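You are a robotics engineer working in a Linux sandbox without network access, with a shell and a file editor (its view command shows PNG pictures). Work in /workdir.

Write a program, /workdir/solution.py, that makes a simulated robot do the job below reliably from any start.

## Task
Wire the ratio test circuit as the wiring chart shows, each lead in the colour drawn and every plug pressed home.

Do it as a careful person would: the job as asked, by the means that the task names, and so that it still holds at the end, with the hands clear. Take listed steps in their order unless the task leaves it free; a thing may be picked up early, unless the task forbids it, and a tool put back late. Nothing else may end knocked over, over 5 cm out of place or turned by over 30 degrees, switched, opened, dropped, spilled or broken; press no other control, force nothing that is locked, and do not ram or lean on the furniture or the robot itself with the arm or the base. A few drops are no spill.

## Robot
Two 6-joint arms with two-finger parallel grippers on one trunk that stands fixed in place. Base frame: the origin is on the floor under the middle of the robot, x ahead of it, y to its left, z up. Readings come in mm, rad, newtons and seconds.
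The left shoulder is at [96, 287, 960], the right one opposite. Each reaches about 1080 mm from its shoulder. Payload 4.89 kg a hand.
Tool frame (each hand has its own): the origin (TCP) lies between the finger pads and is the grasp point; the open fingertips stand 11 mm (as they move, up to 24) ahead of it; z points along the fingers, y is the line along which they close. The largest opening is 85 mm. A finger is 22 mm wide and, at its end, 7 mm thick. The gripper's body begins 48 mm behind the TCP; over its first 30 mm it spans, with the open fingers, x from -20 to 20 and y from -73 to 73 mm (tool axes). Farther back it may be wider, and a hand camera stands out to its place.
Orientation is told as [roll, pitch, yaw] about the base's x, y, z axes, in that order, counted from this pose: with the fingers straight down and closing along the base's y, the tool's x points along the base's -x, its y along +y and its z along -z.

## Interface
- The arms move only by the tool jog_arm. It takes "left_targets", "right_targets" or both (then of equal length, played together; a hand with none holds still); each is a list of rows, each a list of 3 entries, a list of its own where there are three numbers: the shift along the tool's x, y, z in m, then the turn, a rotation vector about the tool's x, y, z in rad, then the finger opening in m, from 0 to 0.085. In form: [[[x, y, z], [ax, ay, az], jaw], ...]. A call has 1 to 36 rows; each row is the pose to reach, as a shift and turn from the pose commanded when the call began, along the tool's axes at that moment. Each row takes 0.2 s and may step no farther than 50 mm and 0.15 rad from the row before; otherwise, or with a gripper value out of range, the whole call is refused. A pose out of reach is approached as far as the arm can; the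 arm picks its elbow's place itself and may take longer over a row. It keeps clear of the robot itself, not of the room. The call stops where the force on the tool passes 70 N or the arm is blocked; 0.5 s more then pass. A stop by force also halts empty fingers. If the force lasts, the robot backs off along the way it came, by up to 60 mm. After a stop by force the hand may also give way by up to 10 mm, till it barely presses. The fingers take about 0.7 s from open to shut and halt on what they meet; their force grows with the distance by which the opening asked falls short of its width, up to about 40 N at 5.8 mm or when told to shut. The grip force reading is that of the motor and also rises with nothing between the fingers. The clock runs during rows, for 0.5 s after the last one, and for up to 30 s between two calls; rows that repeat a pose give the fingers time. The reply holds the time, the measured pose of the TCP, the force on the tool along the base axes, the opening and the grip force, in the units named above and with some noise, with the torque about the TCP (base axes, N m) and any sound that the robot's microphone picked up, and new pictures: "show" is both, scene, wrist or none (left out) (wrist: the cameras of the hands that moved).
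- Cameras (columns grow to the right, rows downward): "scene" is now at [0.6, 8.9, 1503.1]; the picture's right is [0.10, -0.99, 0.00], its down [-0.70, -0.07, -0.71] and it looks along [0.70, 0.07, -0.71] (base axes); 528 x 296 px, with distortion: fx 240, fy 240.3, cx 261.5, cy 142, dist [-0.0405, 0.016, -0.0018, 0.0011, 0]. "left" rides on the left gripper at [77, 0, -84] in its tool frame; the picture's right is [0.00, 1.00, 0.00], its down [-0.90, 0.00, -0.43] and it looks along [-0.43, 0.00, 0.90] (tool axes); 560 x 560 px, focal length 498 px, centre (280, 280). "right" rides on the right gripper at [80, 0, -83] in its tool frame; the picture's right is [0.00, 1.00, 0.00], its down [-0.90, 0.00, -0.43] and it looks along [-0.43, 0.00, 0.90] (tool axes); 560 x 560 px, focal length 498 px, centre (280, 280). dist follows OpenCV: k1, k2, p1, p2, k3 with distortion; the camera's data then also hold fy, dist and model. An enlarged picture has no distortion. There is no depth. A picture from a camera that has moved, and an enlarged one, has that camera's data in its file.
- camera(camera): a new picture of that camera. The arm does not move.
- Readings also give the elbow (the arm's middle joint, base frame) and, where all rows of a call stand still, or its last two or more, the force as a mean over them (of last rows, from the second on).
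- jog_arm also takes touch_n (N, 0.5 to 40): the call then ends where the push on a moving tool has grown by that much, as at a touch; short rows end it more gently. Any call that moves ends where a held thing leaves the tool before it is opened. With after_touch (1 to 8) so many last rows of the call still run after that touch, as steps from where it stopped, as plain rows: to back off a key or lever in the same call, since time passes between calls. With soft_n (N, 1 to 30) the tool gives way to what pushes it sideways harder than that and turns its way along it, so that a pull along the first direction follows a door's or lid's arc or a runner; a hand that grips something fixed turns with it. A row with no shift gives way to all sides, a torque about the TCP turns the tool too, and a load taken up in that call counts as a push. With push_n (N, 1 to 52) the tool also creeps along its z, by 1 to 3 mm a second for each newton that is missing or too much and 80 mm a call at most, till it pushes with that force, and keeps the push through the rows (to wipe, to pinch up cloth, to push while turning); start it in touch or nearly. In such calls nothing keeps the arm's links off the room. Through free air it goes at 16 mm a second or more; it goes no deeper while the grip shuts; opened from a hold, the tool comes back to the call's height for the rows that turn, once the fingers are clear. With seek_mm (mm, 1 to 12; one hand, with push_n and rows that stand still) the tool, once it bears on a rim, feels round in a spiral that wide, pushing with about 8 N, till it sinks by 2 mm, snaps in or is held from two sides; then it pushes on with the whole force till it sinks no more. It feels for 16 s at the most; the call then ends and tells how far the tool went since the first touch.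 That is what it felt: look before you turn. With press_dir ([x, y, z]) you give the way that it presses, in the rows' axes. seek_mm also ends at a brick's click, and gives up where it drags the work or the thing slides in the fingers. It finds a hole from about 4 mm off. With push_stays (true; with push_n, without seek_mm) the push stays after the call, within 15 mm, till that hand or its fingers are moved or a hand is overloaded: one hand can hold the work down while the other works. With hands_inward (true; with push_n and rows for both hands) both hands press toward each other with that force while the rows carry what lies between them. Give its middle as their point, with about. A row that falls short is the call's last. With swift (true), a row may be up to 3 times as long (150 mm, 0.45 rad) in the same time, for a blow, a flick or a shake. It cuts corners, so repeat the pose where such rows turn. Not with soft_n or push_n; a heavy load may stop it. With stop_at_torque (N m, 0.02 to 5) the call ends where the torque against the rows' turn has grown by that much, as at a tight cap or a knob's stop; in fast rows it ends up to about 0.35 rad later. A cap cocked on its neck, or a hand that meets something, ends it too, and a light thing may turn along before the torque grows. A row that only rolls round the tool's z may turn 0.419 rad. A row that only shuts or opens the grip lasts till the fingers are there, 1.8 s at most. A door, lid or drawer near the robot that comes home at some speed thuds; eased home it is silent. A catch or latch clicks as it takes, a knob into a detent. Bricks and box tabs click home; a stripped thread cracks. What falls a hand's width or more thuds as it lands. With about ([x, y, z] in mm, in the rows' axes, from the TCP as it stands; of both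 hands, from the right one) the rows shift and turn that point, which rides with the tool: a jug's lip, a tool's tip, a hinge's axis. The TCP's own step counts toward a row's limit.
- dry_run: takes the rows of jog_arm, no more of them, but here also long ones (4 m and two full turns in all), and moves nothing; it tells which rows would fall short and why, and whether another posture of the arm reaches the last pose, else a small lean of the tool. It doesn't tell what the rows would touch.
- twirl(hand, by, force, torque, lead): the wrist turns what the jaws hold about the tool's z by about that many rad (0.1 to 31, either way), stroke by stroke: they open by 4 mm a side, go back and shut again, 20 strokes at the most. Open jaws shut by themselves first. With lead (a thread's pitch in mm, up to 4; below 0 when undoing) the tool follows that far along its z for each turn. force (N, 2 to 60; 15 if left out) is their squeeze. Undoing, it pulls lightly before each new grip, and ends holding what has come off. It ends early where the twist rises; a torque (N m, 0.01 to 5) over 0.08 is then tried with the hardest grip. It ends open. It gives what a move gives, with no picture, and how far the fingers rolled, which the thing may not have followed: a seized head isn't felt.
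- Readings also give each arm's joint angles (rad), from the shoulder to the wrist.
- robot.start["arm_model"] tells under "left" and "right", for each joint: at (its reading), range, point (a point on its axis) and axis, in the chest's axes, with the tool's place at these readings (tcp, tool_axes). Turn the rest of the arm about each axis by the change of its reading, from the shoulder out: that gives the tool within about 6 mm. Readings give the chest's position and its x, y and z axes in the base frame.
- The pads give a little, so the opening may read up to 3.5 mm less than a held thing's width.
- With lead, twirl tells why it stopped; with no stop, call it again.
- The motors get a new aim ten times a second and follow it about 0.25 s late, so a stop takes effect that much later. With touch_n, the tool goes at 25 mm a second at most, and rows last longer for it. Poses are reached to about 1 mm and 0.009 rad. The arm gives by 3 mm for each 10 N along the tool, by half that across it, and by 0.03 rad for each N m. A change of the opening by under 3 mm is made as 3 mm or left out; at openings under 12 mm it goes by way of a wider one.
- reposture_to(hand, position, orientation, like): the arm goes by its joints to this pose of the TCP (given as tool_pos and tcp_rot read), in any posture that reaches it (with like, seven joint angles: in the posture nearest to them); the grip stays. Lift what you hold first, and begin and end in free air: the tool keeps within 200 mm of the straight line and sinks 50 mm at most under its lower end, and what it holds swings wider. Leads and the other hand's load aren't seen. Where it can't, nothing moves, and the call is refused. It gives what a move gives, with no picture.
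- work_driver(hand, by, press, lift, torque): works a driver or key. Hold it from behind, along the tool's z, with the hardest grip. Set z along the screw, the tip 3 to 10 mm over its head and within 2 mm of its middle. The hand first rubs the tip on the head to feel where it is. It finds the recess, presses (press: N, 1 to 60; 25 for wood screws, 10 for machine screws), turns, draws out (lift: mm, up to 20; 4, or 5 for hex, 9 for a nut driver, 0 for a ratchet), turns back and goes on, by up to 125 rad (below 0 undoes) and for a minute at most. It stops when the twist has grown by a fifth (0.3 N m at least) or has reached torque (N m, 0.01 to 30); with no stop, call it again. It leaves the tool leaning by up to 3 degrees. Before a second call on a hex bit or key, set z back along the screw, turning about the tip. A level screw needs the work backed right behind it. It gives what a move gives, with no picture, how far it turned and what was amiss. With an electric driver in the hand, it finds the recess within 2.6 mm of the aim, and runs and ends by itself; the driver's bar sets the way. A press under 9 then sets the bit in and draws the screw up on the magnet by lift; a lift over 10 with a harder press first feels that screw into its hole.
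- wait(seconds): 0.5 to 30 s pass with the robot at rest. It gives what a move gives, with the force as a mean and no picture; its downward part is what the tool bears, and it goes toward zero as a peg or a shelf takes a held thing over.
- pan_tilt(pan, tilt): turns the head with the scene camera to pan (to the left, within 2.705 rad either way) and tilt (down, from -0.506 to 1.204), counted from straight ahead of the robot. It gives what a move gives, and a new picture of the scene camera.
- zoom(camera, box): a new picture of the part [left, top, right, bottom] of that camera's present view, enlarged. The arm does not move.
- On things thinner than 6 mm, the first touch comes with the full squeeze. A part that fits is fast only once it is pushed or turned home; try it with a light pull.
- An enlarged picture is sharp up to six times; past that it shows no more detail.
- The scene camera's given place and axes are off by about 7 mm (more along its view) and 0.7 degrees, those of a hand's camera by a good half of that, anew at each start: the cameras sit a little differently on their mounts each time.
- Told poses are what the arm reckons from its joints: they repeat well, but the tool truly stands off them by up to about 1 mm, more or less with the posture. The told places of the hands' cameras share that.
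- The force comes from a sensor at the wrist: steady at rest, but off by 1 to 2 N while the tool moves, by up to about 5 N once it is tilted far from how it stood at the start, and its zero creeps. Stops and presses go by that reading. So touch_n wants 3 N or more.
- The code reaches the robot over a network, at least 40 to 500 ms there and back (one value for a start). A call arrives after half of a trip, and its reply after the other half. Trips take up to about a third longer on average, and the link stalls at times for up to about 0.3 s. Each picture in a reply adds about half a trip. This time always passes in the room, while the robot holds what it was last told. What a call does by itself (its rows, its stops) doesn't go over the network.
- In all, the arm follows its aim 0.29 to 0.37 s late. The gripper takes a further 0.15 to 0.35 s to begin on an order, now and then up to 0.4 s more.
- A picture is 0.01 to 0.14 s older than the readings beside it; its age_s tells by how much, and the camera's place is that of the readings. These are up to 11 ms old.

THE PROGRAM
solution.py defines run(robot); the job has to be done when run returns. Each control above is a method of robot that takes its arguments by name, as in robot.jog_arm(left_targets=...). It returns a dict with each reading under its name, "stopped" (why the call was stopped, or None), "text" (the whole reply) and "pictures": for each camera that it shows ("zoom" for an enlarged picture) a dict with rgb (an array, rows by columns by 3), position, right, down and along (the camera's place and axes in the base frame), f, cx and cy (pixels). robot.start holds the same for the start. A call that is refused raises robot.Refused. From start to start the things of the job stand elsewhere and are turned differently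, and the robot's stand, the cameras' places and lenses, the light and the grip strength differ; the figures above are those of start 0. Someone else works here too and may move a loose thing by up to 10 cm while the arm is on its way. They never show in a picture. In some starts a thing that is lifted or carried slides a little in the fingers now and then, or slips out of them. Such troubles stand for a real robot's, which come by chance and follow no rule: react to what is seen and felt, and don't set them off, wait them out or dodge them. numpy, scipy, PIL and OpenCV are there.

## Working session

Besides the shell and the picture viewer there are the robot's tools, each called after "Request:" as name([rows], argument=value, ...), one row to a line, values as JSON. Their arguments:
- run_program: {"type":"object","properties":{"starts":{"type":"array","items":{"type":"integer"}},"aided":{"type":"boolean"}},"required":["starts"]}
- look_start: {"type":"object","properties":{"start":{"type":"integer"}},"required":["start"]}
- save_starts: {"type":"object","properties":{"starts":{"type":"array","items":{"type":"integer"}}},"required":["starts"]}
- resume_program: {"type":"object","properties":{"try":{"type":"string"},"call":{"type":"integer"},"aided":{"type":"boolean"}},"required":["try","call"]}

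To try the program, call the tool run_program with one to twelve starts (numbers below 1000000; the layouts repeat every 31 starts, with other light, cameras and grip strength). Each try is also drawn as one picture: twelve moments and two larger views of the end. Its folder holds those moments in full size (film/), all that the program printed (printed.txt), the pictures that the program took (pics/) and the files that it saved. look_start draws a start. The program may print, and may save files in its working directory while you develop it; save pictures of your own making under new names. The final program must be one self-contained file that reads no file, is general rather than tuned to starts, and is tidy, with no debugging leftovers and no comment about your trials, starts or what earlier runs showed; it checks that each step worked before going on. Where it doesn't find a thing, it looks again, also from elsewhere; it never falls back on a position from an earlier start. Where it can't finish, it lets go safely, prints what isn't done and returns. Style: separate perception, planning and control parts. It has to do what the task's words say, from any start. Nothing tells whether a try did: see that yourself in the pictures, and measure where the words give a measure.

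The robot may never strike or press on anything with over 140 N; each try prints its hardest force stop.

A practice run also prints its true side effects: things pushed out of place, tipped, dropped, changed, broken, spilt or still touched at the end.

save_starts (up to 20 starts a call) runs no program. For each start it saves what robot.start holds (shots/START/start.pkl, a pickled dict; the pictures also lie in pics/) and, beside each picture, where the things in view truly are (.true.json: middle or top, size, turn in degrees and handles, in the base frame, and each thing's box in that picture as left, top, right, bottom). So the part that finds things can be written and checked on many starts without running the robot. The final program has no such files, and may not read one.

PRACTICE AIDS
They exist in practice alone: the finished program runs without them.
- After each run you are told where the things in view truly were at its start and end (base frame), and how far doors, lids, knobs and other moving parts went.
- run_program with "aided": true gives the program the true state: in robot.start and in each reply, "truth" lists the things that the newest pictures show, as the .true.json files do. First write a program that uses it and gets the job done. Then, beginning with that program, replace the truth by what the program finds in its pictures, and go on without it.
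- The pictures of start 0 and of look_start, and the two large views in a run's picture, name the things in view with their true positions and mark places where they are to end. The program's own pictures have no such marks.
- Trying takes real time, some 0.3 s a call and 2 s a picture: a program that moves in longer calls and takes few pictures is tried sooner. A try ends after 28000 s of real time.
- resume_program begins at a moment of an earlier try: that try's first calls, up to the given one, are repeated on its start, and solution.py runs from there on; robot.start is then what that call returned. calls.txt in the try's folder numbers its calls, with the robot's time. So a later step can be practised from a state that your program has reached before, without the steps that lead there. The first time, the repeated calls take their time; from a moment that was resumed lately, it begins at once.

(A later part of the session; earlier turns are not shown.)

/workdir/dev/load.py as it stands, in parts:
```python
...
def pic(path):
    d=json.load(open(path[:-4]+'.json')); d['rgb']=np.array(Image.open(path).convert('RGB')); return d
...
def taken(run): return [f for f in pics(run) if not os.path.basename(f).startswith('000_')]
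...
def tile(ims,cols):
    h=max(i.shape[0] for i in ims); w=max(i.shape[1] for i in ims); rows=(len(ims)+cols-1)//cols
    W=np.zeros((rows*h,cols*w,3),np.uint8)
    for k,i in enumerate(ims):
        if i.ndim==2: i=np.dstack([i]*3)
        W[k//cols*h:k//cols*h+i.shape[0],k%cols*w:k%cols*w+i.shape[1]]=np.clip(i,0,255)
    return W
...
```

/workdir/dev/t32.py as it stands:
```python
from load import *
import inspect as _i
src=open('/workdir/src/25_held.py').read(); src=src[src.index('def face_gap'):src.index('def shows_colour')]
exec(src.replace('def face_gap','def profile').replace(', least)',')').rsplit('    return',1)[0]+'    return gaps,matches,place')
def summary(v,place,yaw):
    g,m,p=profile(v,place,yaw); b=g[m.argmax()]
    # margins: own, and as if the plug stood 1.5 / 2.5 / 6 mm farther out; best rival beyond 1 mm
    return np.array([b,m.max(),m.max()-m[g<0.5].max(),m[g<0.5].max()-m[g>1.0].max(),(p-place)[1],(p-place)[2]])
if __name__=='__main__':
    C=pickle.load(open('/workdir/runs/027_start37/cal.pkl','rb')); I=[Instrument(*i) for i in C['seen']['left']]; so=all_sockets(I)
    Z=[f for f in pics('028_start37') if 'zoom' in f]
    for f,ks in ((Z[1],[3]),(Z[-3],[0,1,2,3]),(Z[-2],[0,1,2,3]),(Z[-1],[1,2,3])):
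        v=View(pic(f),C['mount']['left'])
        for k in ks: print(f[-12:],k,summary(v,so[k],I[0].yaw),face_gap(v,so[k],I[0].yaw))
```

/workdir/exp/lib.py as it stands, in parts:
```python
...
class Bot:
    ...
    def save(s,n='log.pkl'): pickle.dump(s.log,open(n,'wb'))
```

View /workdir/tmp/v.png

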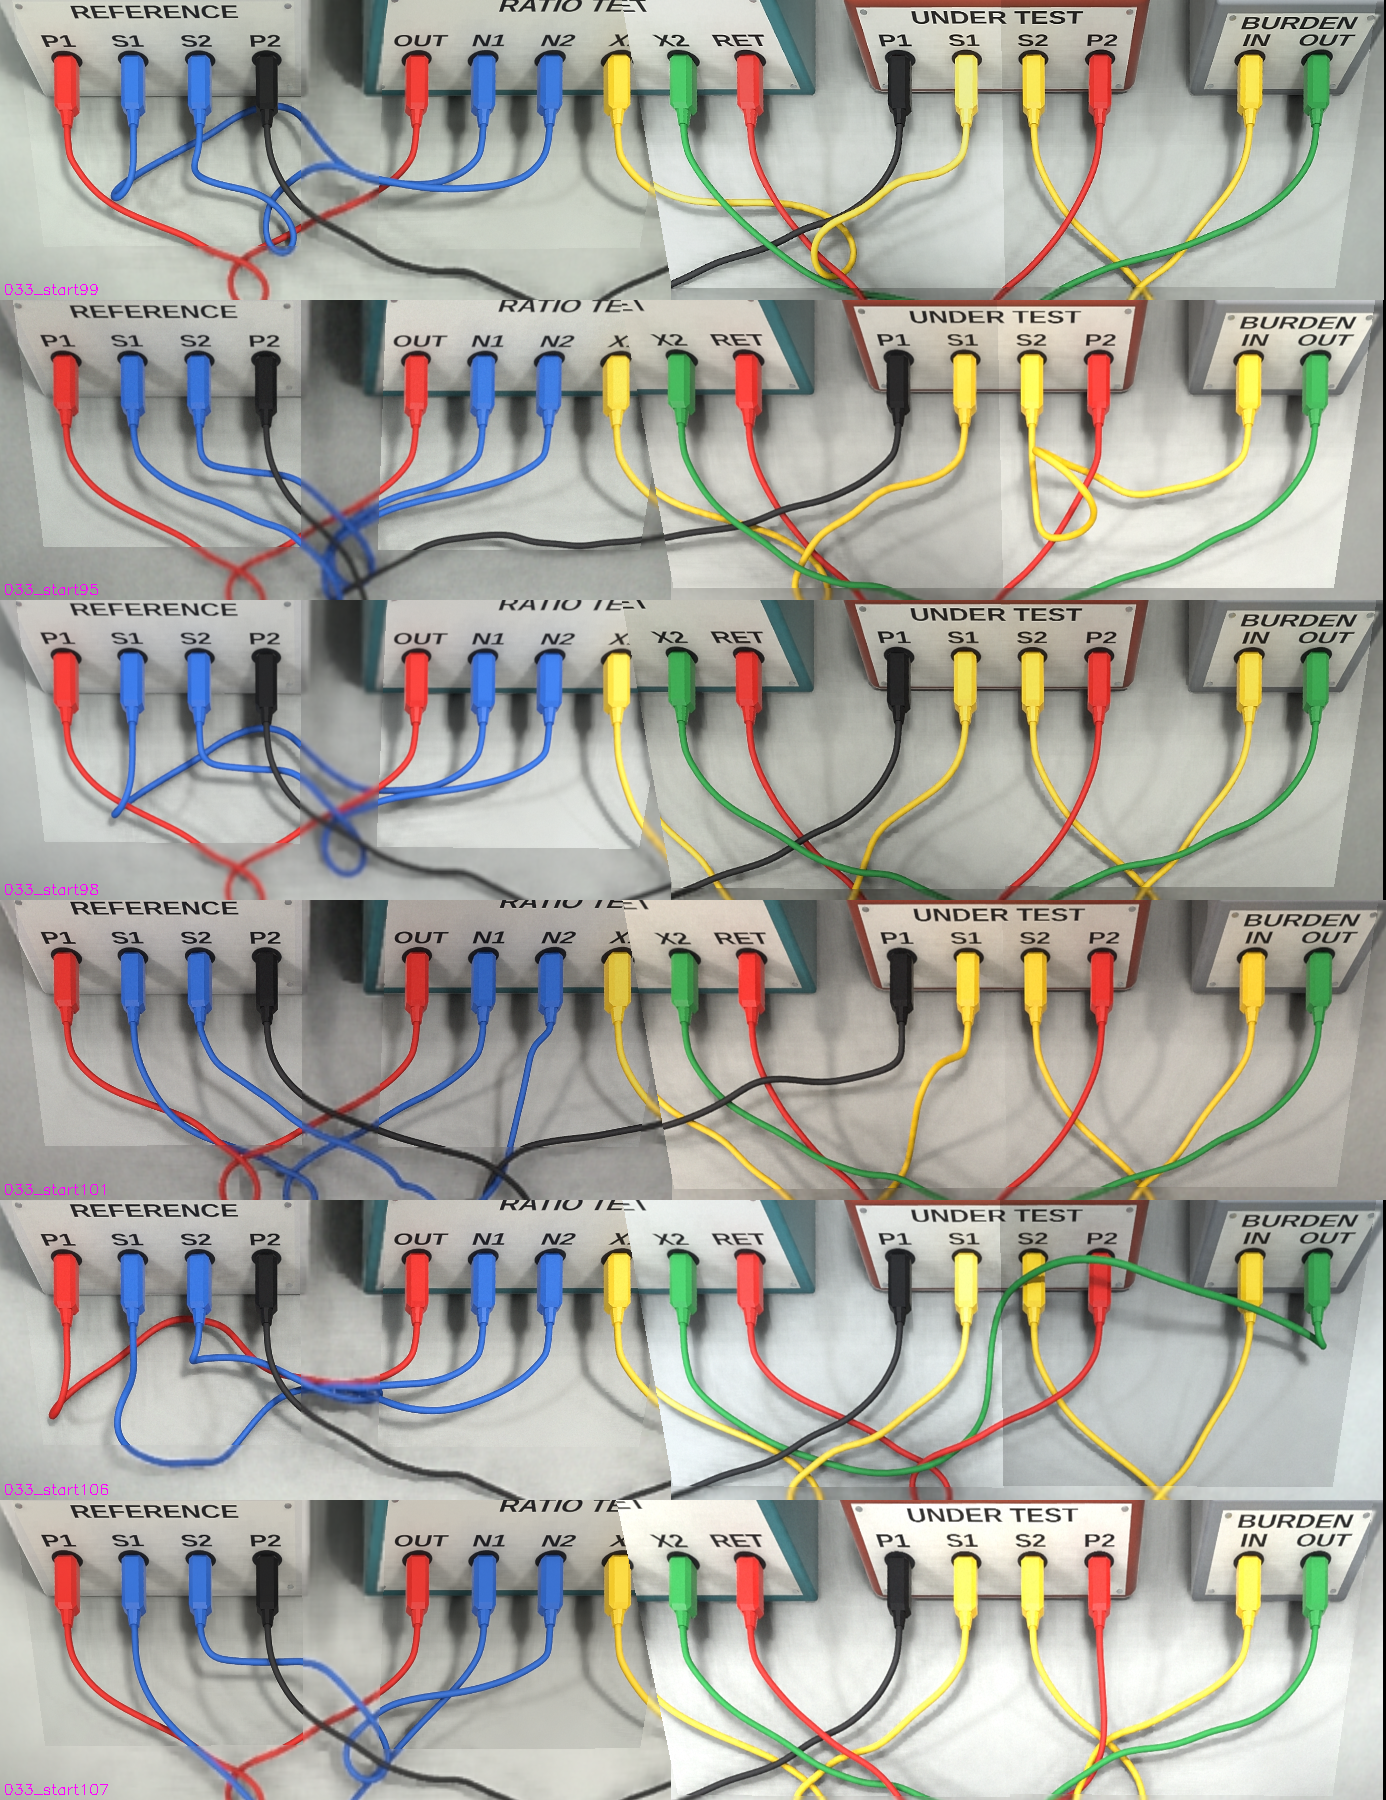

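Request:
run_program(starts=[93,94,96,100,121,123])

```text
start 93: the program ran to its end; ended at 1154 s after 516 calls; force stops 0; side effects: none; picture: runs/034_start93/film.png
truly, at the start (base frame, mm): red patch lead middle [781.0, 450.0, 744.0]; red test plug middle [830.0, 344.0, 746.0], turned -165.0 degrees; red test plug middle [819.0, 335.0, 746.0], turned -155.0 degrees; black patch lead middle [567.0, 349.0, 735.0]; black test plug middle [647.0, 199.0, 746.0], turned -159.0 degrees; black test plug middle [606.0, 184.0, 746.0], turned -159.0 degrees; red patch lead middle [700.0, -251.0, 744.0]; red test plug middle [684.0, -132.0, 746.0], turned -1.0 degrees; red test plug middle [727.0, -133.0, 747.0], turned -3.0 degrees; blue patch lead middle [754.0, 118.0, 743.0]; blue test plug middle [824.0, 20.0, 746.0], turned -153.0 degrees; blue test plug middle [785.0, 0.0, 746.0], turned -153.0 degrees; blue patch lead middle [742.0, 449.0, 744.0]; blue test plug middle [738.0, 326.0, 746.0], turned 168.0 degrees; blue test plug middle [696.0, 340.0, 746.0], turned 168.0 degrees; yellow patch lead middle [750.0, -201.0, 743.0]
truly, at the end (base frame, mm): red patch lead middle [774.0, 366.0, 764.0]; red test plug middle [858.0, 260.0, 780.0], turned -90.0 degrees; red test plug middle [858.0, 470.0, 780.0], turned -90.0 degrees; black patch lead middle [749.0, 165.0, 761.0]; black test plug middle [858.0, 350.0, 780.0], turned -90.0 degrees; red patch lead middle [757.0, -59.0, 767.0]; red test plug middle [858.0, 60.0, 780.0], turned -90.0 degrees; red test plug middle [858.0, -150.0, 780.0], turned -90.0 degrees; blue patch lead middle [787.0, 293.0, 772.0]; blue test plug middle [858.0, 390.0, 780.0], turned -90.0 degrees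; blue test plug middle [858.0, 180.0, 780.0], turned -90.0 degrees; blue patch lead middle [778.0, 327.0, 765.0]; blue test plug middle [858.0, 220.0, 780.0], turned -90.0 degrees; blue test plug middle [858.0, 430.0, 780.0], turned -90.0 degrees; yellow patch lead middle [765.0, -162.0, 768.0]; yellow test plug middle [858.0, -240.0, 780.0], turned -90.0 degrees
yellow plug: seated in socket 15
yellow plug: seated in socket 13
red plug: seated in socket 1
red plug: seated in socket 5
blue plug: seated in socket 6
blue plug: seated in socket 2
blue plug: seated in socket 7
blue plug: seated in socket 3
yellow plug: seated in socket 12
yellow plug: seated in socket 8
black plug: seated in socket 4
black plug: seated in socket 11
red plug: seated in socket 14
red plug: seated in socket 10
green plug: seated in socket 16
green plug: seated in socket 9

start 94: the program ran to its end; ended at 986 s after 443 calls; force stops 0; side effects: none; picture: runs/034_start94/film.png
truly, at the start (base frame, mm): red patch lead middle [791.0, 381.0, 744.0]; red test plug middle [815.0, 257.0, 746.0], turned -179.0 degrees; red test plug middle [782.0, 269.0, 747.0], turned -168.0 degrees; black patch lead middle [584.0, 218.0, 741.0]; black test plug middle [659.0, 65.0, 746.0], turned -161.0 degrees; black test plug middle [617.0, 51.0, 746.0], turned -161.0 degrees; red patch lead middle [748.0, -272.0, 743.0]; red test plug middle [703.0, -158.0, 746.0], turned 12.0 degrees; red test plug middle [747.0, -151.0, 746.0], turned 10.0 degrees; blue patch lead middle [812.0, 54.0, 743.0]; blue test plug middle [842.0, -64.0, 746.0], turned -176.0 degrees; blue test plug middle [798.0, -66.0, 746.0], turned -176.0 degrees; blue patch lead middle [747.0, 359.0, 744.0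]; blue test plug middle [733.0, 239.0, 746.0], turned 165.0 degrees; blue test plug middle [702.0, 247.0, 746.0], turned 167.0 degrees; yellow patch lead middle [815.0, -281.0, 743.0]
truly, at the end (base frame, mm): red patch lead middle [780.0, 312.0, 765.0]; red test plug middle [858.0, 210.0, 780.0], turned -90.0 degrees; red test plug middle [858.0, 420.0, 780.0], turned -89.0 degrees; black patch lead middle [749.0, 111.0, 760.0]; black test plug middle [858.0, 300.0, 780.0], turned -90.0 degrees; red patch lead middle [754.0, -96.0, 761.0]; red test plug middle [858.0, 10.0, 780.0], turned -90.0 degrees; red test plug middle [858.0, -200.0, 780.0], turned -90.0 degrees; blue patch lead middle [787.0, 241.0, 769.0]; blue test plug middle [858.0, 340.0, 780.0], turned -90.0 degrees; blue test plug middle [858.0, 130.0, 780.0], turned -90.0 degrees; blue patch lead middle [775.0, 279.0, 764.0]; blue test plug middle [858.0, 170.0, 780.0], turned -90.0 degrees; blue test plug middle [858.0, 380.0, 780.0], turned -90.0 degrees; yellow patch lead middle [756.0, -227.0, 761.0]; yellow test plug middle [858.0, -290.0, 780.0], turned -90.0 degrees
red plug: seated in socket 1
red plug: seated in socket 5
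yellow plug: seated in socket 15
yellow plug: seated in socket 13
blue plug: seated in socket 2
blue plug: seated in socket 6
blue plug: seated in socket 7
blue plug: seated in socket 3
red plug: seated in socket 14
red plug: seated in socket 10
yellow plug: seated in socket 12
yellow plug: seated in socket 8
black plug: seated in socket 4
black plug: seated in socket 11
green plug: seated in socket 16
green plug: seated in socket 9

start 96: the program ran to its end; ended at 975 s after 459 calls; force stops 0; side effects: none; picture: runs/034_start96/film.png
truly, at the start (base frame, mm): red patch lead middle [830.0, 346.0, 743.0]; red test plug middle [824.0, 224.0, 746.0], turned 162.0 degrees; red test plug middle [782.0, 237.0, 746.0], turned 162.0 degrees; black patch lead middle [551.0, 206.0, 707.0]; black test plug middle [645.0, 78.0, 747.0], turned -146.0 degrees; black test plug middle [607.0, 57.0, 747.0], turned -155.0 degrees; red patch lead middle [673.0, -280.0, 744.0]; red test plug middle [687.0, -158.0, 747.0], turned -14.0 degrees; red test plug middle [728.0, -173.0, 746.0], turned -15.0 degrees; blue patch lead middle [775.0, 108.0, 743.0]; blue test plug middle [828.0, -1.0, 746.0], turned -164.0 degrees; blue test plug middle [785.0, -12.0, 746.0], turned -165.0 degrees; blue patch lead middle [660.0, 320.0, 743.0]; blue test plug middle [687.0, 202.0, 746.0], turned -178.0 degrees; blue test plug middle [643.0, 200.0, 746.0], turned -178.0 degrees; yellow patch lead middle [788.0, -269.0, 743.0]
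truly, at the end (base frame, mm): red patch lead middle [772.0, 316.0, 762.0]; red test plug middle [858.0, 210.0, 780.0], turned -90.0 degrees; red test plug middle [858.0, 420.0, 780.0], turned -90.0 degrees; black patch lead middle [734.0, 109.0, 763.0]; black test plug middle [858.0, -80.0, 780.0], turned -44.0 degrees; black test plug middle [858.0, 300.0, 780.0], turned -90.0 degrees; red patch lead middle [755.0, -101.0, 763.0]; red test plug middle [858.0, 10.0, 780.0], turned -90.0 degrees; red test plug middle [858.0, -200.0, 780.0], turned -90.0 degrees; blue patch lead middle [786.0, 240.0, 769.0]; blue test plug middle [858.0, 340.0, 780.0], turned -90.0 degrees; blue test plug middle [858.0, 130.0, 780.0], turned -91.0 degrees; blue patch lead middle [774.0, 276.0, 762.0]; blue test plug middle [858.0, 170.0, 780.0], turned -90.0 degrees; blue test plug middle [858.0, 380.0, 780.0], turned -90.0 degrees; yellow patch lead middle [756.0, -226.0, 762.0]
yellow plug: seated in socket 15
yellow plug: it slipped out
yellow plug: seated in socket 13
red plug: seated in socket 1
red plug: seated in socket 5
blue plug: seated in socket 2
blue plug: seated in socket 6
blue plug: seated in socket 7
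blue plug: seated in socket 3
red plug: seated in socket 14
red plug: seated in socket 10
green plug: seated in socket 9
green plug: seated in socket 16
yellow plug: seated in socket 8
yellow plug: seated in socket 12
black plug: seated in socket 4
black plug: seated in socket 11

start 100: the program ran to its end; ended at 1100 s after 524 calls; force stops 0; side effects: none; picture: runs/034_start100/film.png
truly, at the start (base frame, mm): red patch lead middle [809.0, 380.0, 743.0]; red test plug middle [828.0, 260.0, 746.0], turned 178.0 degrees; red test plug middle [784.0, 261.0, 746.0], turned 178.0 degrees; black patch lead middle [592.0, 210.0, 742.0]; black test plug middle [662.0, 54.0, 746.0], turned -163.0 degrees; black test plug middle [620.0, 41.0, 746.0], turned -163.0 degrees; red patch lead middle [764.0, -310.0, 743.0]; red test plug middle [697.0, -208.0, 746.0], turned 23.0 degrees; red test plug middle [738.0, -191.0, 746.0], turned 23.0 degrees; blue patch lead middle [791.0, 110.0, 743.0]; blue test plug middle [828.0, -6.0, 746.0], turned -173.0 degrees; blue test plug middle [784.0, -11.0, 746.0], turned -173.0 degrees; blue patch lead middle [665.0, 356.0, 743.0]; blue test plug middle [732.0, 254.0, 746.0], turned -157.0 degrees; blue test plug middle [691.0, 237.0, 746.0], turned -157.0 degrees; yellow patch lead middle [757.0, -203.0, 745.0]
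truly, at the end (base frame, mm): red patch lead middle [774.0, 316.0, 763.0]; red test plug middle [858.0, 210.0, 780.0], turned -90.0 degrees; red test plug middle [858.0, 420.0, 780.0], turned -90.0 degrees; black patch lead middle [750.0, 111.0, 761.0]; black test plug middle [858.0, 300.0, 780.0], turned -90.0 degrees; red patch lead middle [788.0, -126.0, 767.0]; red test plug middle [858.0, -200.0, 780.0], turned -90.0 degrees; red test plug middle [858.0, 10.0, 780.0], turned -90.0 degrees; blue patch lead middle [790.0, 240.0, 770.0]; blue test plug middle [858.0, 340.0, 780.0], turned -90.0 degrees; blue test plug middle [858.0, 130.0, 780.0], turned -90.0 degrees; blue patch lead middle [788.0, 278.0, 768.0]; blue test plug middle [858.0, 170.0, 780.0], turned -90.0 degrees; blue test plug middle [858.0, 380.0, 780.0], turned -90.0 degrees; yellow patch lead middle [785.0, -212.0, 761.0]; yellow test plug middle [858.0, -290.0, 780.0], turned -90.0 degrees
red plug: seated in socket 1
red plug: seated in socket 5
blue plug: seated in socket 6
blue plug: seated in socket 2
yellow plug: there is no room for the fingers
blue plug: seated in socket 7
blue plug: seated in socket 3
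yellow plug: seated in socket 15
yellow plug: it slipped out
yellow plug: it can't be made out between the fingers
yellow plug: it is laid down again
yellow plug: seated in socket 13
red plug: seated in socket 10
red plug: seated in socket 14
green plug: seated in socket 16
green plug: seated in socket 9
black plug: seated in socket 4
black plug: seated in socket 11
yellow plug: seated in socket 12
yellow plug: seated in socket 8

start 121: the program ran to its end; ended at 1283 s after 532 calls; force stops 0; side effects: none; picture: runs/034_start121/film.png
truly, at the start (base frame, mm): red patch lead middle [817.0, 296.0, 743.0]; red test plug middle [834.0, 176.0, 746.0], turned 177.0 degrees; red test plug middle [790.0, 178.0, 746.0], turned 177.0 degrees; black patch lead middle [652.0, 84.0, 744.0]; black test plug middle [716.0, -66.0, 746.0], turned 166.0 degrees; black test plug middle [673.0, -55.0, 746.0], turned 166.0 degrees; red patch lead middle [768.0, -342.0, 755.0]; red test plug middle [712.0, -237.0, 746.0], turned 20.0 degrees; red test plug middle [749.0, -224.0, 746.0], turned 18.0 degrees; blue patch lead middle [787.0, -47.0, 743.0]; blue test plug middle [828.0, -160.0, 746.0], turned -169.0 degrees; blue test plug middle [785.0, -169.0, 746.0], turned -169.0 degrees; blue patch lead middle [701.0, 223.0, 743.0]; blue test plug middle [749.0, 112.0, 746.0], turned -167.0 degrees; blue test plug middle [707.0, 103.0, 746.0], turned -167.0 degrees; yellow patch lead middle [804.0, -370.0, 755.0]
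truly, at the end (base frame, mm): red patch lead middle [773.0, 216.0, 762.0]; red test plug middle [858.0, 110.0, 780.0], turned -90.0 degrees; red test plug middle [858.0, 320.0, 780.0], turned -90.0 degrees; black patch lead middle [780.0, 9.0, 763.0]; black test plug middle [858.0, 200.0, 780.0], turned -90.0 degrees; red patch lead middle [757.0, -206.0, 765.0]; red test plug middle [858.0, -90.0, 780.0], turned -90.0 degrees; red test plug middle [858.0, -300.0, 780.0], turned -90.0 degrees; blue patch lead middle [789.0, 143.0, 772.0]; blue test plug middle [858.0, 240.0, 780.0], turned -90.0 degrees; blue test plug middle [858.0, 30.0, 780.0], turned -90.0 degrees; blue patch lead middle [783.0, 181.0, 765.0]; blue test plug middle [858.0, 70.0, 780.0], turned -90.0 degrees; blue test plug middle [858.0, 280.0, 780.0], turned -90.0 degrees; yellow patch lead middle [765.0, -301.0, 767.0]; yellow test plug middle [858.0, -390.0, 780.0], turned 85.0 degrees
red plug: seated in socket 1
red plug: seated in socket 5
blue plug: seated in socket 6
blue plug: seated in socket 2
blue plug: seated in socket 7
blue plug: seated in socket 3
yellow plug: seated in socket 15
yellow plug: seated in socket 13
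red plug: seated in socket 14
red plug: seated in socket 10
yellow plug: seated in socket 8
yellow plug: there is no room for the fingers
yellow plug: there is no room for the fingers
yellow plug: seated in socket 12
black plug: seated in socket 4
black plug: seated in socket 11
green plug: seated in socket 16
green plug: seated in socket 9

start 123: the program ran to its end; ended at 1194 s after 560 calls; force stops 0; side effects: none; picture: runs/034_start123/film.png
truly, at the start (base frame, mm): red patch lead middle [795.0, 418.0, 743.0]; red test plug middle [826.0, 300.0, 746.0], turned -176.0 degrees; red test plug middle [782.0, 297.0, 746.0], turned -176.0 degrees; black patch lead middle [607.0, 393.0, 743.0]; black test plug middle [648.0, 227.0, 746.0], turned -174.0 degrees; black test plug middle [604.0, 222.0, 746.0], turned -174.0 degrees; red patch lead middle [733.0, -258.0, 744.0]; red test plug middle [705.0, -138.0, 746.0], turned 2.0 degrees; red test plug middle [750.0, -139.0, 746.0], turned 2.0 degrees; blue patch lead middle [757.0, 149.0, 743.0]; blue test plug middle [777.0, 29.0, 746.0], turned 179.0 degrees; blue test plug middle [733.0, 30.0, 746.0], turned 179.0 degrees; blue patch lead middle [706.0, 402.0, 743.0]; blue test plug middle [736.0, 284.0, 746.0], turned -177.0 degrees; blue test plug middle [692.0, 282.0, 746.0], turned -177.0 degrees; yellow patch lead middle [700.0, -185.0, 743.0]
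truly, at the end (base frame, mm): red patch lead middle [772.0, 366.0, 763.0]; red test plug middle [858.0, 260.0, 780.0], turned -90.0 degrees; red test plug middle [858.0, 470.0, 780.0], turned -90.0 degrees; black patch lead middle [751.0, 165.0, 760.0]; black test plug middle [858.0, 350.0, 780.0], turned -90.0 degrees; red patch lead middle [754.0, -41.0, 760.0]; red test plug middle [858.0, 60.0, 780.0], turned -90.0 degrees; red test plug middle [858.0, -150.0, 780.0], turned -90.0 degrees; blue patch lead middle [786.0, 293.0, 772.0]; blue test plug middle [858.0, 390.0, 780.0], turned -90.0 degrees; blue test plug middle [858.0, 180.0, 780.0], turned -90.0 degrees; blue patch lead middle [776.0, 326.0, 765.0]; blue test plug middle [858.0, 220.0, 780.0], turned -90.0 degrees; blue test plug middle [858.0, 430.0, 780.0], turned -90.0 degrees; yellow patch lead middle [746.0, -166.0, 760.0]; yellow test plug middle [858.0, -110.0, 780.0], turned -90.0 degrees
red plug: seated in socket 1
red plug: it slipped out
red plug: seated in socket 5
blue plug: seated in socket 6
blue plug: seated in socket 2
blue plug: seated in socket 7
blue plug: seated in socket 3
yellow plug: it sits badly in the fingers
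yellow plug: it is laid down again
yellow plug: seated in socket 12
yellow plug: seated in socket 8
black plug: seated in socket 4
black plug: seated in socket 11
red plug: seated in socket 14
red plug: seated in socket 10
yellow plug: seated in socket 15
yellow plug: seated in socket 13
green plug: there is no room for the fingers
green plug: seated in socket 16
green plug: seated in socket 9
```

```bash
cd /workdir; cmp solution.py <(cat src/*.py) && echo same; cd dev; python3 fin2.py 034_start93 034_start94 034_start96 034_start100 034_start121 034_start123; cat fin2.py
```

```text
same
034_start93 -0.2 -0.4 -0.4 -0.6 -0.4 -0.2 -0.4 -0.4 -0.6 -0.8 -0.2 -0.8 -0.6 -0.2 -0.6 -0.8
034_start94 -0.6 -0.6 -0.6 -0.4 -0.4 -0.2 -0.6 -0.6 -0.6 -0.4 -0.4 -0.4 -0.4 -0.2 -0.4 -0.4
034_start96 -0.6 -0.4 -0.6 -0.4 -0.6 -0.6 -0.4 -0.4 -0.4 -0.4 -0.2 -0.8 -0.4 -0.4 -0.4 -0.6
034_start100 -0.6 -0.6 -0.8 -0.2 -0.6 -0.6 -0.6 -0.6 -0.4 -0.4 0.0 -0.4 -0.6 -0.8 -0.6 -0.4
034_start121 -0.6 -0.4 -0.6 -0.4 -0.4 -0.4 -0.4 -0.6 -0.6 -0.4 -0.2 -0.6 -0.6 -0.4 -0.4 -0.6
034_start123 -0.6 -0.6 -0.6 -0.4 -0.8 -0.4 -0.6 -0.8 -0.8 -0.8 -0.4 -0.6 -0.8 -0.8 -0.8 -0.6
"""gaps of all plugs in the last four enlarged pictures of clean runs, and a rectified strip of each run"""
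from t32 import *
import subprocess
ims=[]
for run in sys.argv[1:]:
    if not os.path.exists(f'/workdir/runs/{run}/cal.pkl'): subprocess.run(['python3','mkresume2.py',run,'0'],capture_output=True)
    C=pickle.load(open(f'/workdir/runs/{run}/cal.pkl','rb')); F=taken(run)[-6:]; out=[]
    S={h:View(pic(f),C['mount'][h]) for h,f in zip(HANDS,F[:2])}
    so=all_sockets([Instrument(*i) for i in C['ins']])
    xs=np.arange(900,690,-0.6); ys=np.arange(so[0,1]+40,so[-1,1]-40,-0.6)
    P=np.dstack([*np.meshgrid(xs,ys,indexing='ij'),np.full((len(xs),len(ys)),so[0,2])])
    def warp(v): px=v.project(P).astype(np.float32); return cv2.remap(v.rgb,px[...,0],px[...,1],cv2.INTER_LINEAR),v.shows(px,1)
    im=np.where((P[...,1]>so[:,1].mean())[...,None],warp(S['left'])[0],warp(S['right'])[0])
    for n,f in enumerate(F[2:]):
        d=pic(f); h=min(HANDS,key=lambda h:np.linalg.norm(S[h].told_pos-d['position'])); v=View(d,C['mount'][h])
        own=all_sockets([Instrument(*i) for i in C['seen'][h]])
        out+=[round(float(summary(v,own[k],0.0)[0]),1) for k in range(4*n,4*n+4)]
        w,m=warp(v); im[m]=w[m]
    print(run,*out); im=im.copy(); cv2.putText(im,run,(3,im.shape[0]-6),0,0.5,(255,0,255),1); ims.append(im[:300])
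    cv2.putText(ims[-1],run,(3,294),0,0.5,(255,0,255),1)
save('v.png',tile(ims,1))
```

View /workdir/tmp/v.png

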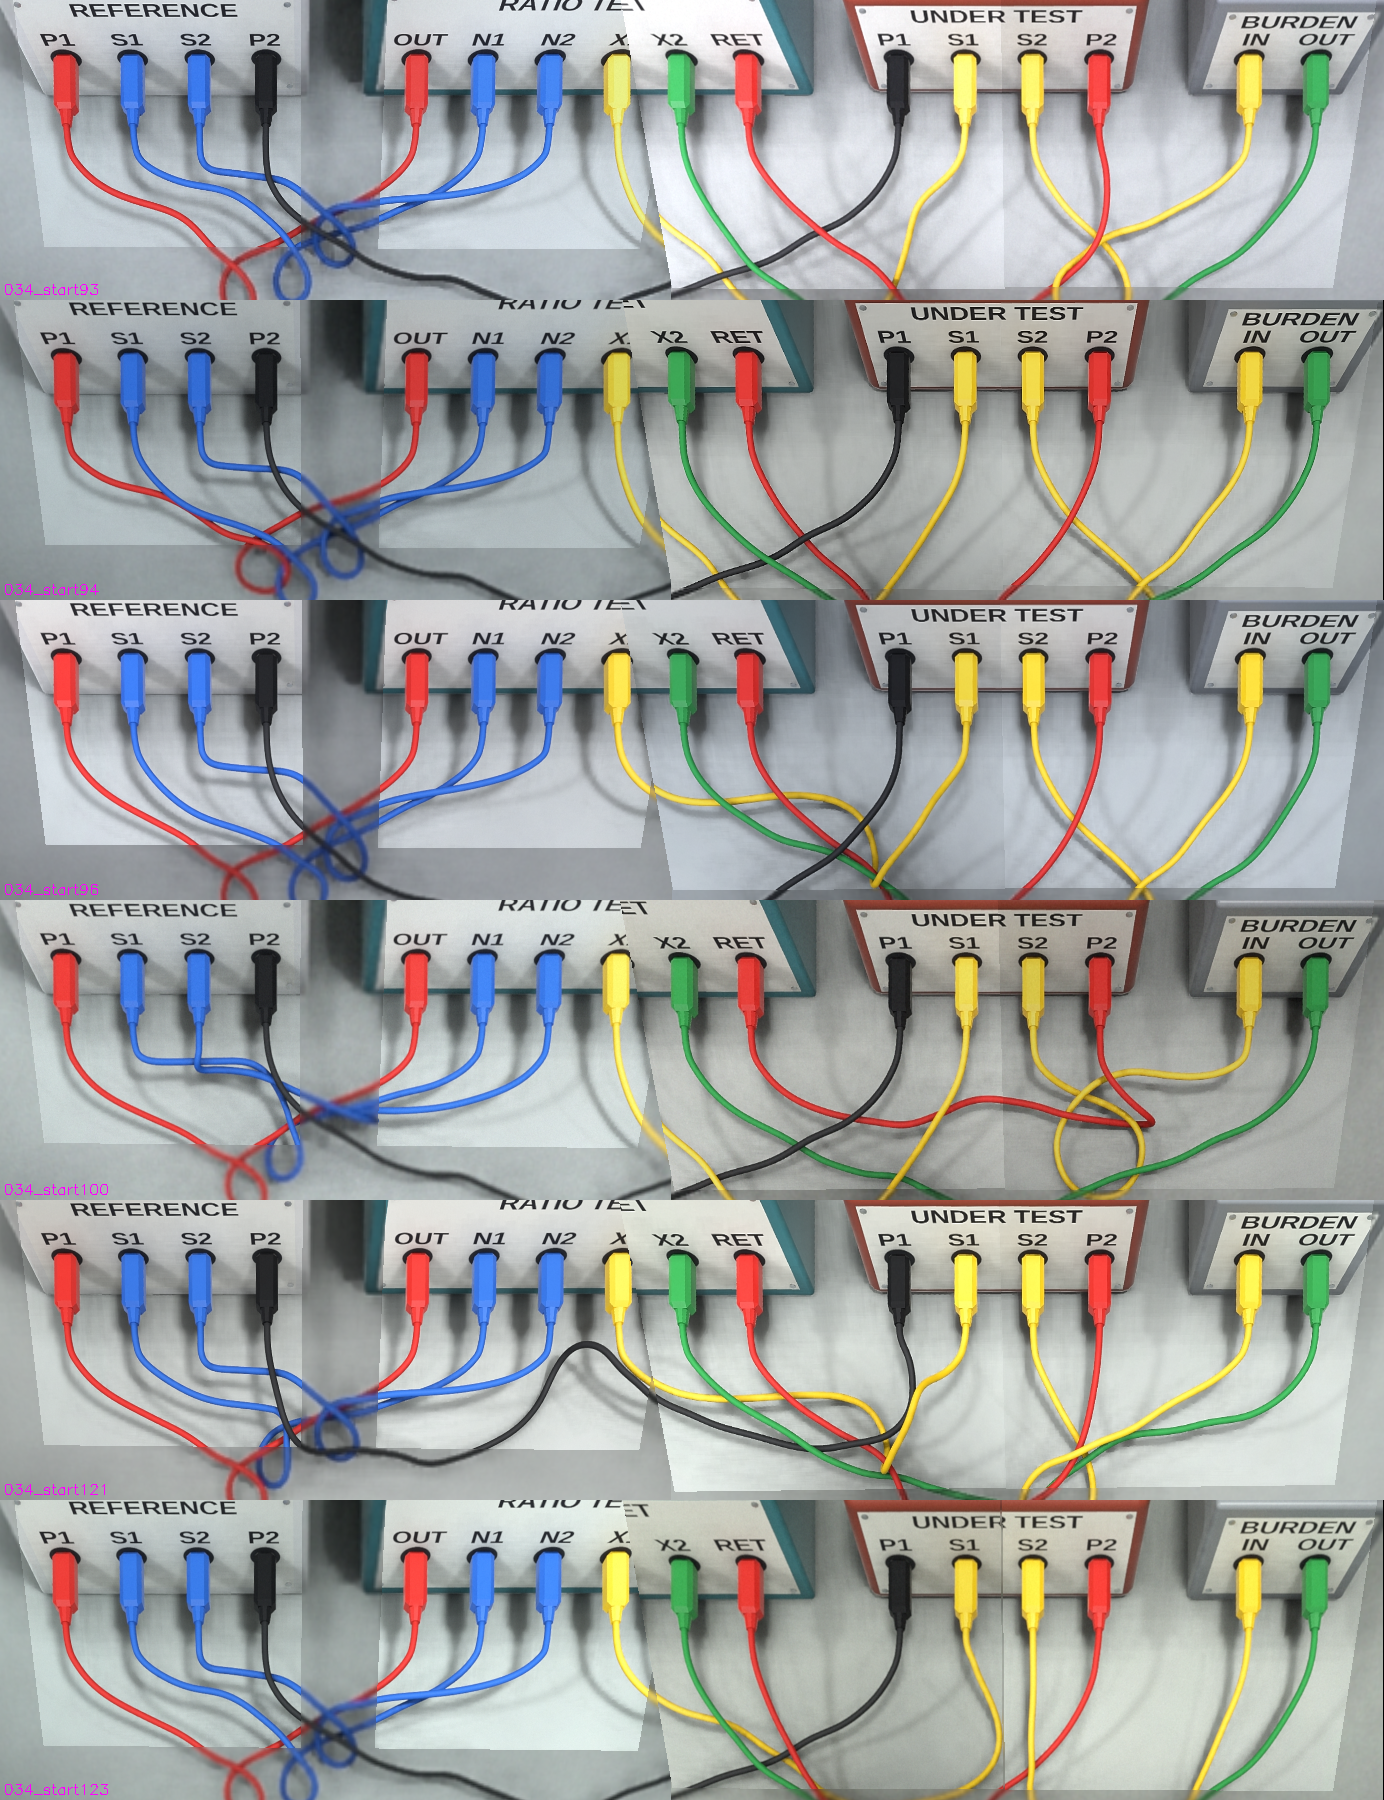

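```bash
cd /workdir; ls runs | tail -15; ls runs/034_start100 | head -20; for r in runs/033_* runs/034_*; do [ -d $r ] && { echo "== $r"; cat $r/printed.txt | grep -v -i "seated\|is home" | head -30; }; done
```

```text
030_start37
031_start37
032_start50
033_start101
033_start106
033_start107
033_start95
033_start98
033_start99
034_start100
034_start121
034_start123
034_start93
034_start94
034_start96
cal.pkl
calls.txt
film
film.png
pics
printed.txt
solution.py
== runs/033_start101
black plug: it is caught on something
black plug: it is laid down again
black plug: the fingers did not get down beside it
black plug: it is caught on something
black plug: it can't be made out between the fingers
black plug: it is laid down again
black plug: it can't be made out between the fingers
black plug: it is laid down again
black plug: it sits badly in the fingers
black plug: it is laid down again
== runs/033_start106
yellow plug: it sits badly in the fingers
yellow plug: it is laid down again
== runs/033_start107
blue plug: it can't be made out between the fingers
blue plug: it is laid down again
== runs/033_start95
== runs/033_start98
== runs/033_start99
== runs/034_start100
yellow plug: there is no room for the fingers
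yellow plug: it slipped out
yellow plug: it can't be made out between the fingers
yellow plug: it is laid down again
== runs/034_start121
yellow plug: there is no room for the fingers
yellow plug: there is no room for the fingers
== runs/034_start123
red plug: it slipped out
yellow plug: it sits badly in the fingers
yellow plug: it is laid down again
green plug: there is no room for the fingers
== runs/034_start93
== runs/034_start94
== runs/034_start96
yellow plug: it slipped out
```

```bash
cd /workdir/dev; cat > fin3.py <<'EOF'
from t32 import *
ims=[]
for run in sys.argv[1:]:
    F=taken(run)[-6:]
    d=pic(F[1]); im=cv2.resize(d['rgb'],None,fx=1.4,fy=1.4,interpolation=cv2.INTER_CUBIC)
    cv2.putText(im,run,(3,20),0,0.6,(255,0,255),2); ims.append(im)
save('v2.png',tile(ims,3))
EOF
python3 fin3.py 034_start93 034_start94 034_start96 034_start100 034_start121 034_start123; for r in 93 94 96 100 121 123; do cmp ../solution.py ../runs/034_start$r/solution.py && echo ok; done; for r in 95 98 99 101 106 107; do cmp ../solution.py ../runs/033_start$r/solution.py && echo ok; done
```

```text
ok
ok
ok
ok
ok
ok
ok
ok
ok
ok
ok
ok
```

View /workdir/tmp/v2.png

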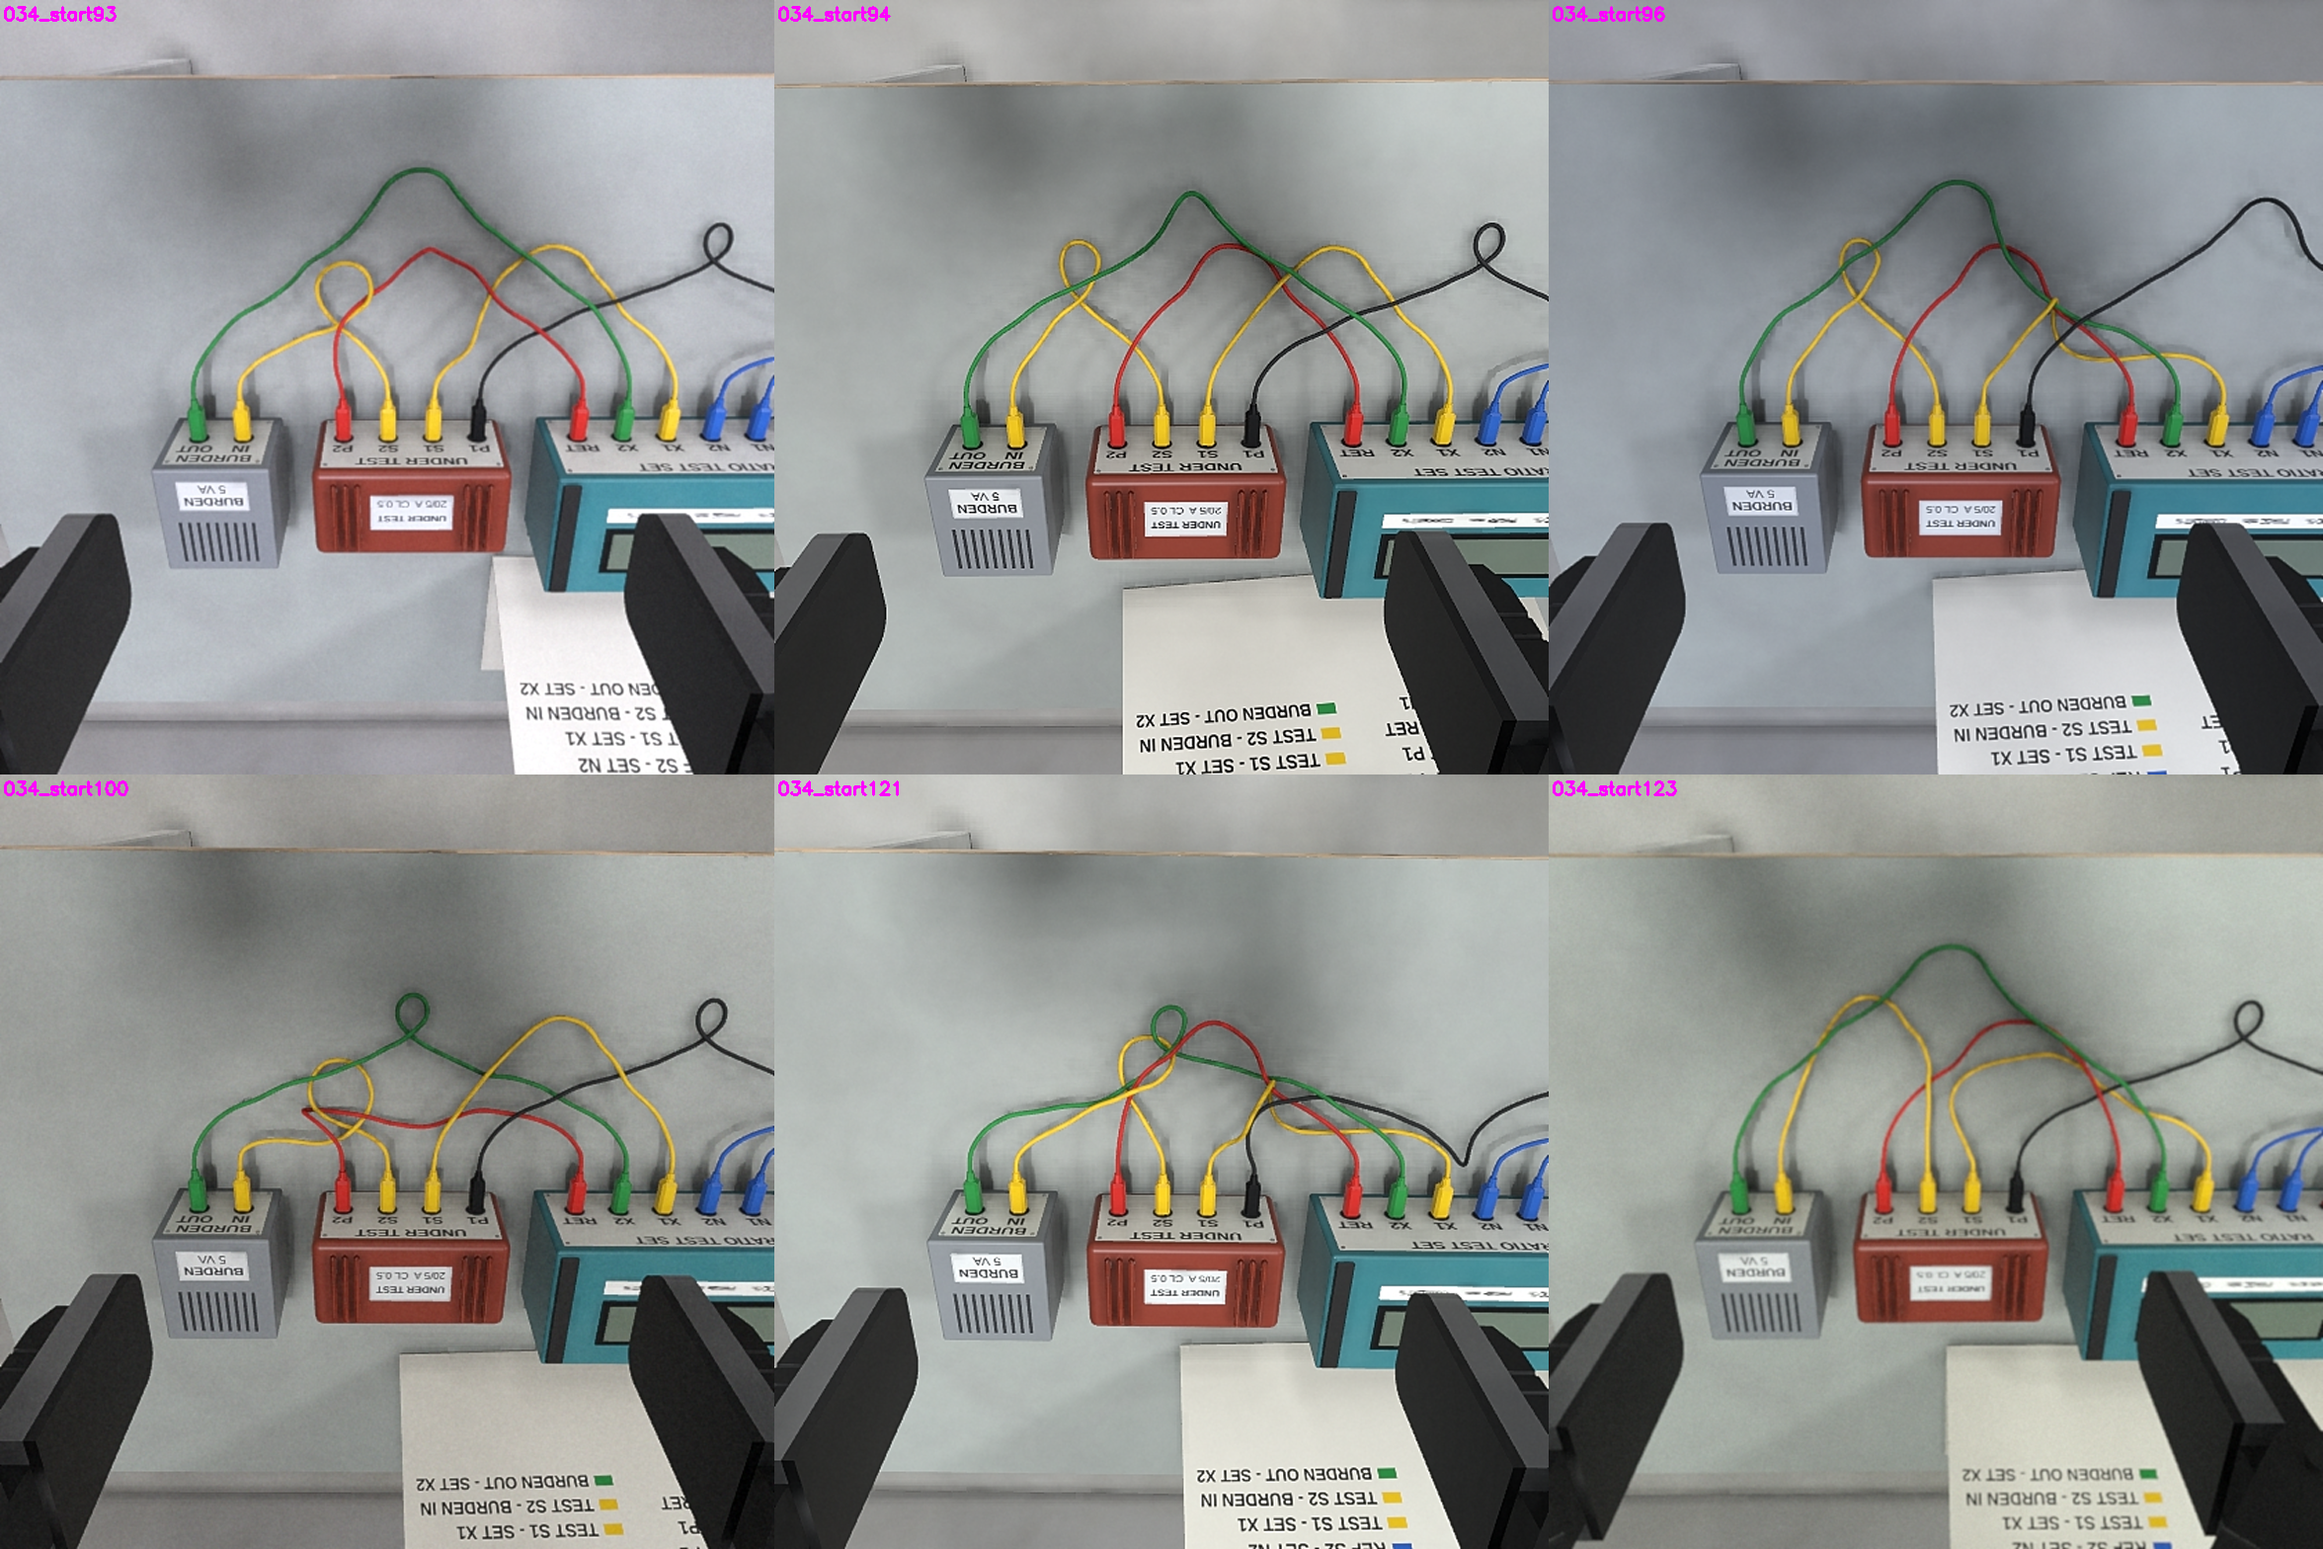

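```bash
cd /workdir; python3 -c "import ast,sys; t=ast.parse(open('solution.py').read()); print([n.name for n in t.body if getattr(n,'name','')=='run'])"; wc -l solution.py; grep -n "^import\|^from" solution.py; grep -n -i "truth\|pickle\|imwrite\|imread\|\bopen(\|\.save(\|np\.load\|debug\|TODO\|time\.sleep" solution.py; awk 'length>120' solution.py | wc -l
```

```text
['run']
2094 solution.py
7:import functools
8:import itertools
9:import math
10:from dataclasses import dataclass, field
12:import cv2
13:import numpy as np
14:from scipy import ndimage
15:from scipy.optimize import least_squares
16:from scipy.spatial.transform import Rotation
0
```

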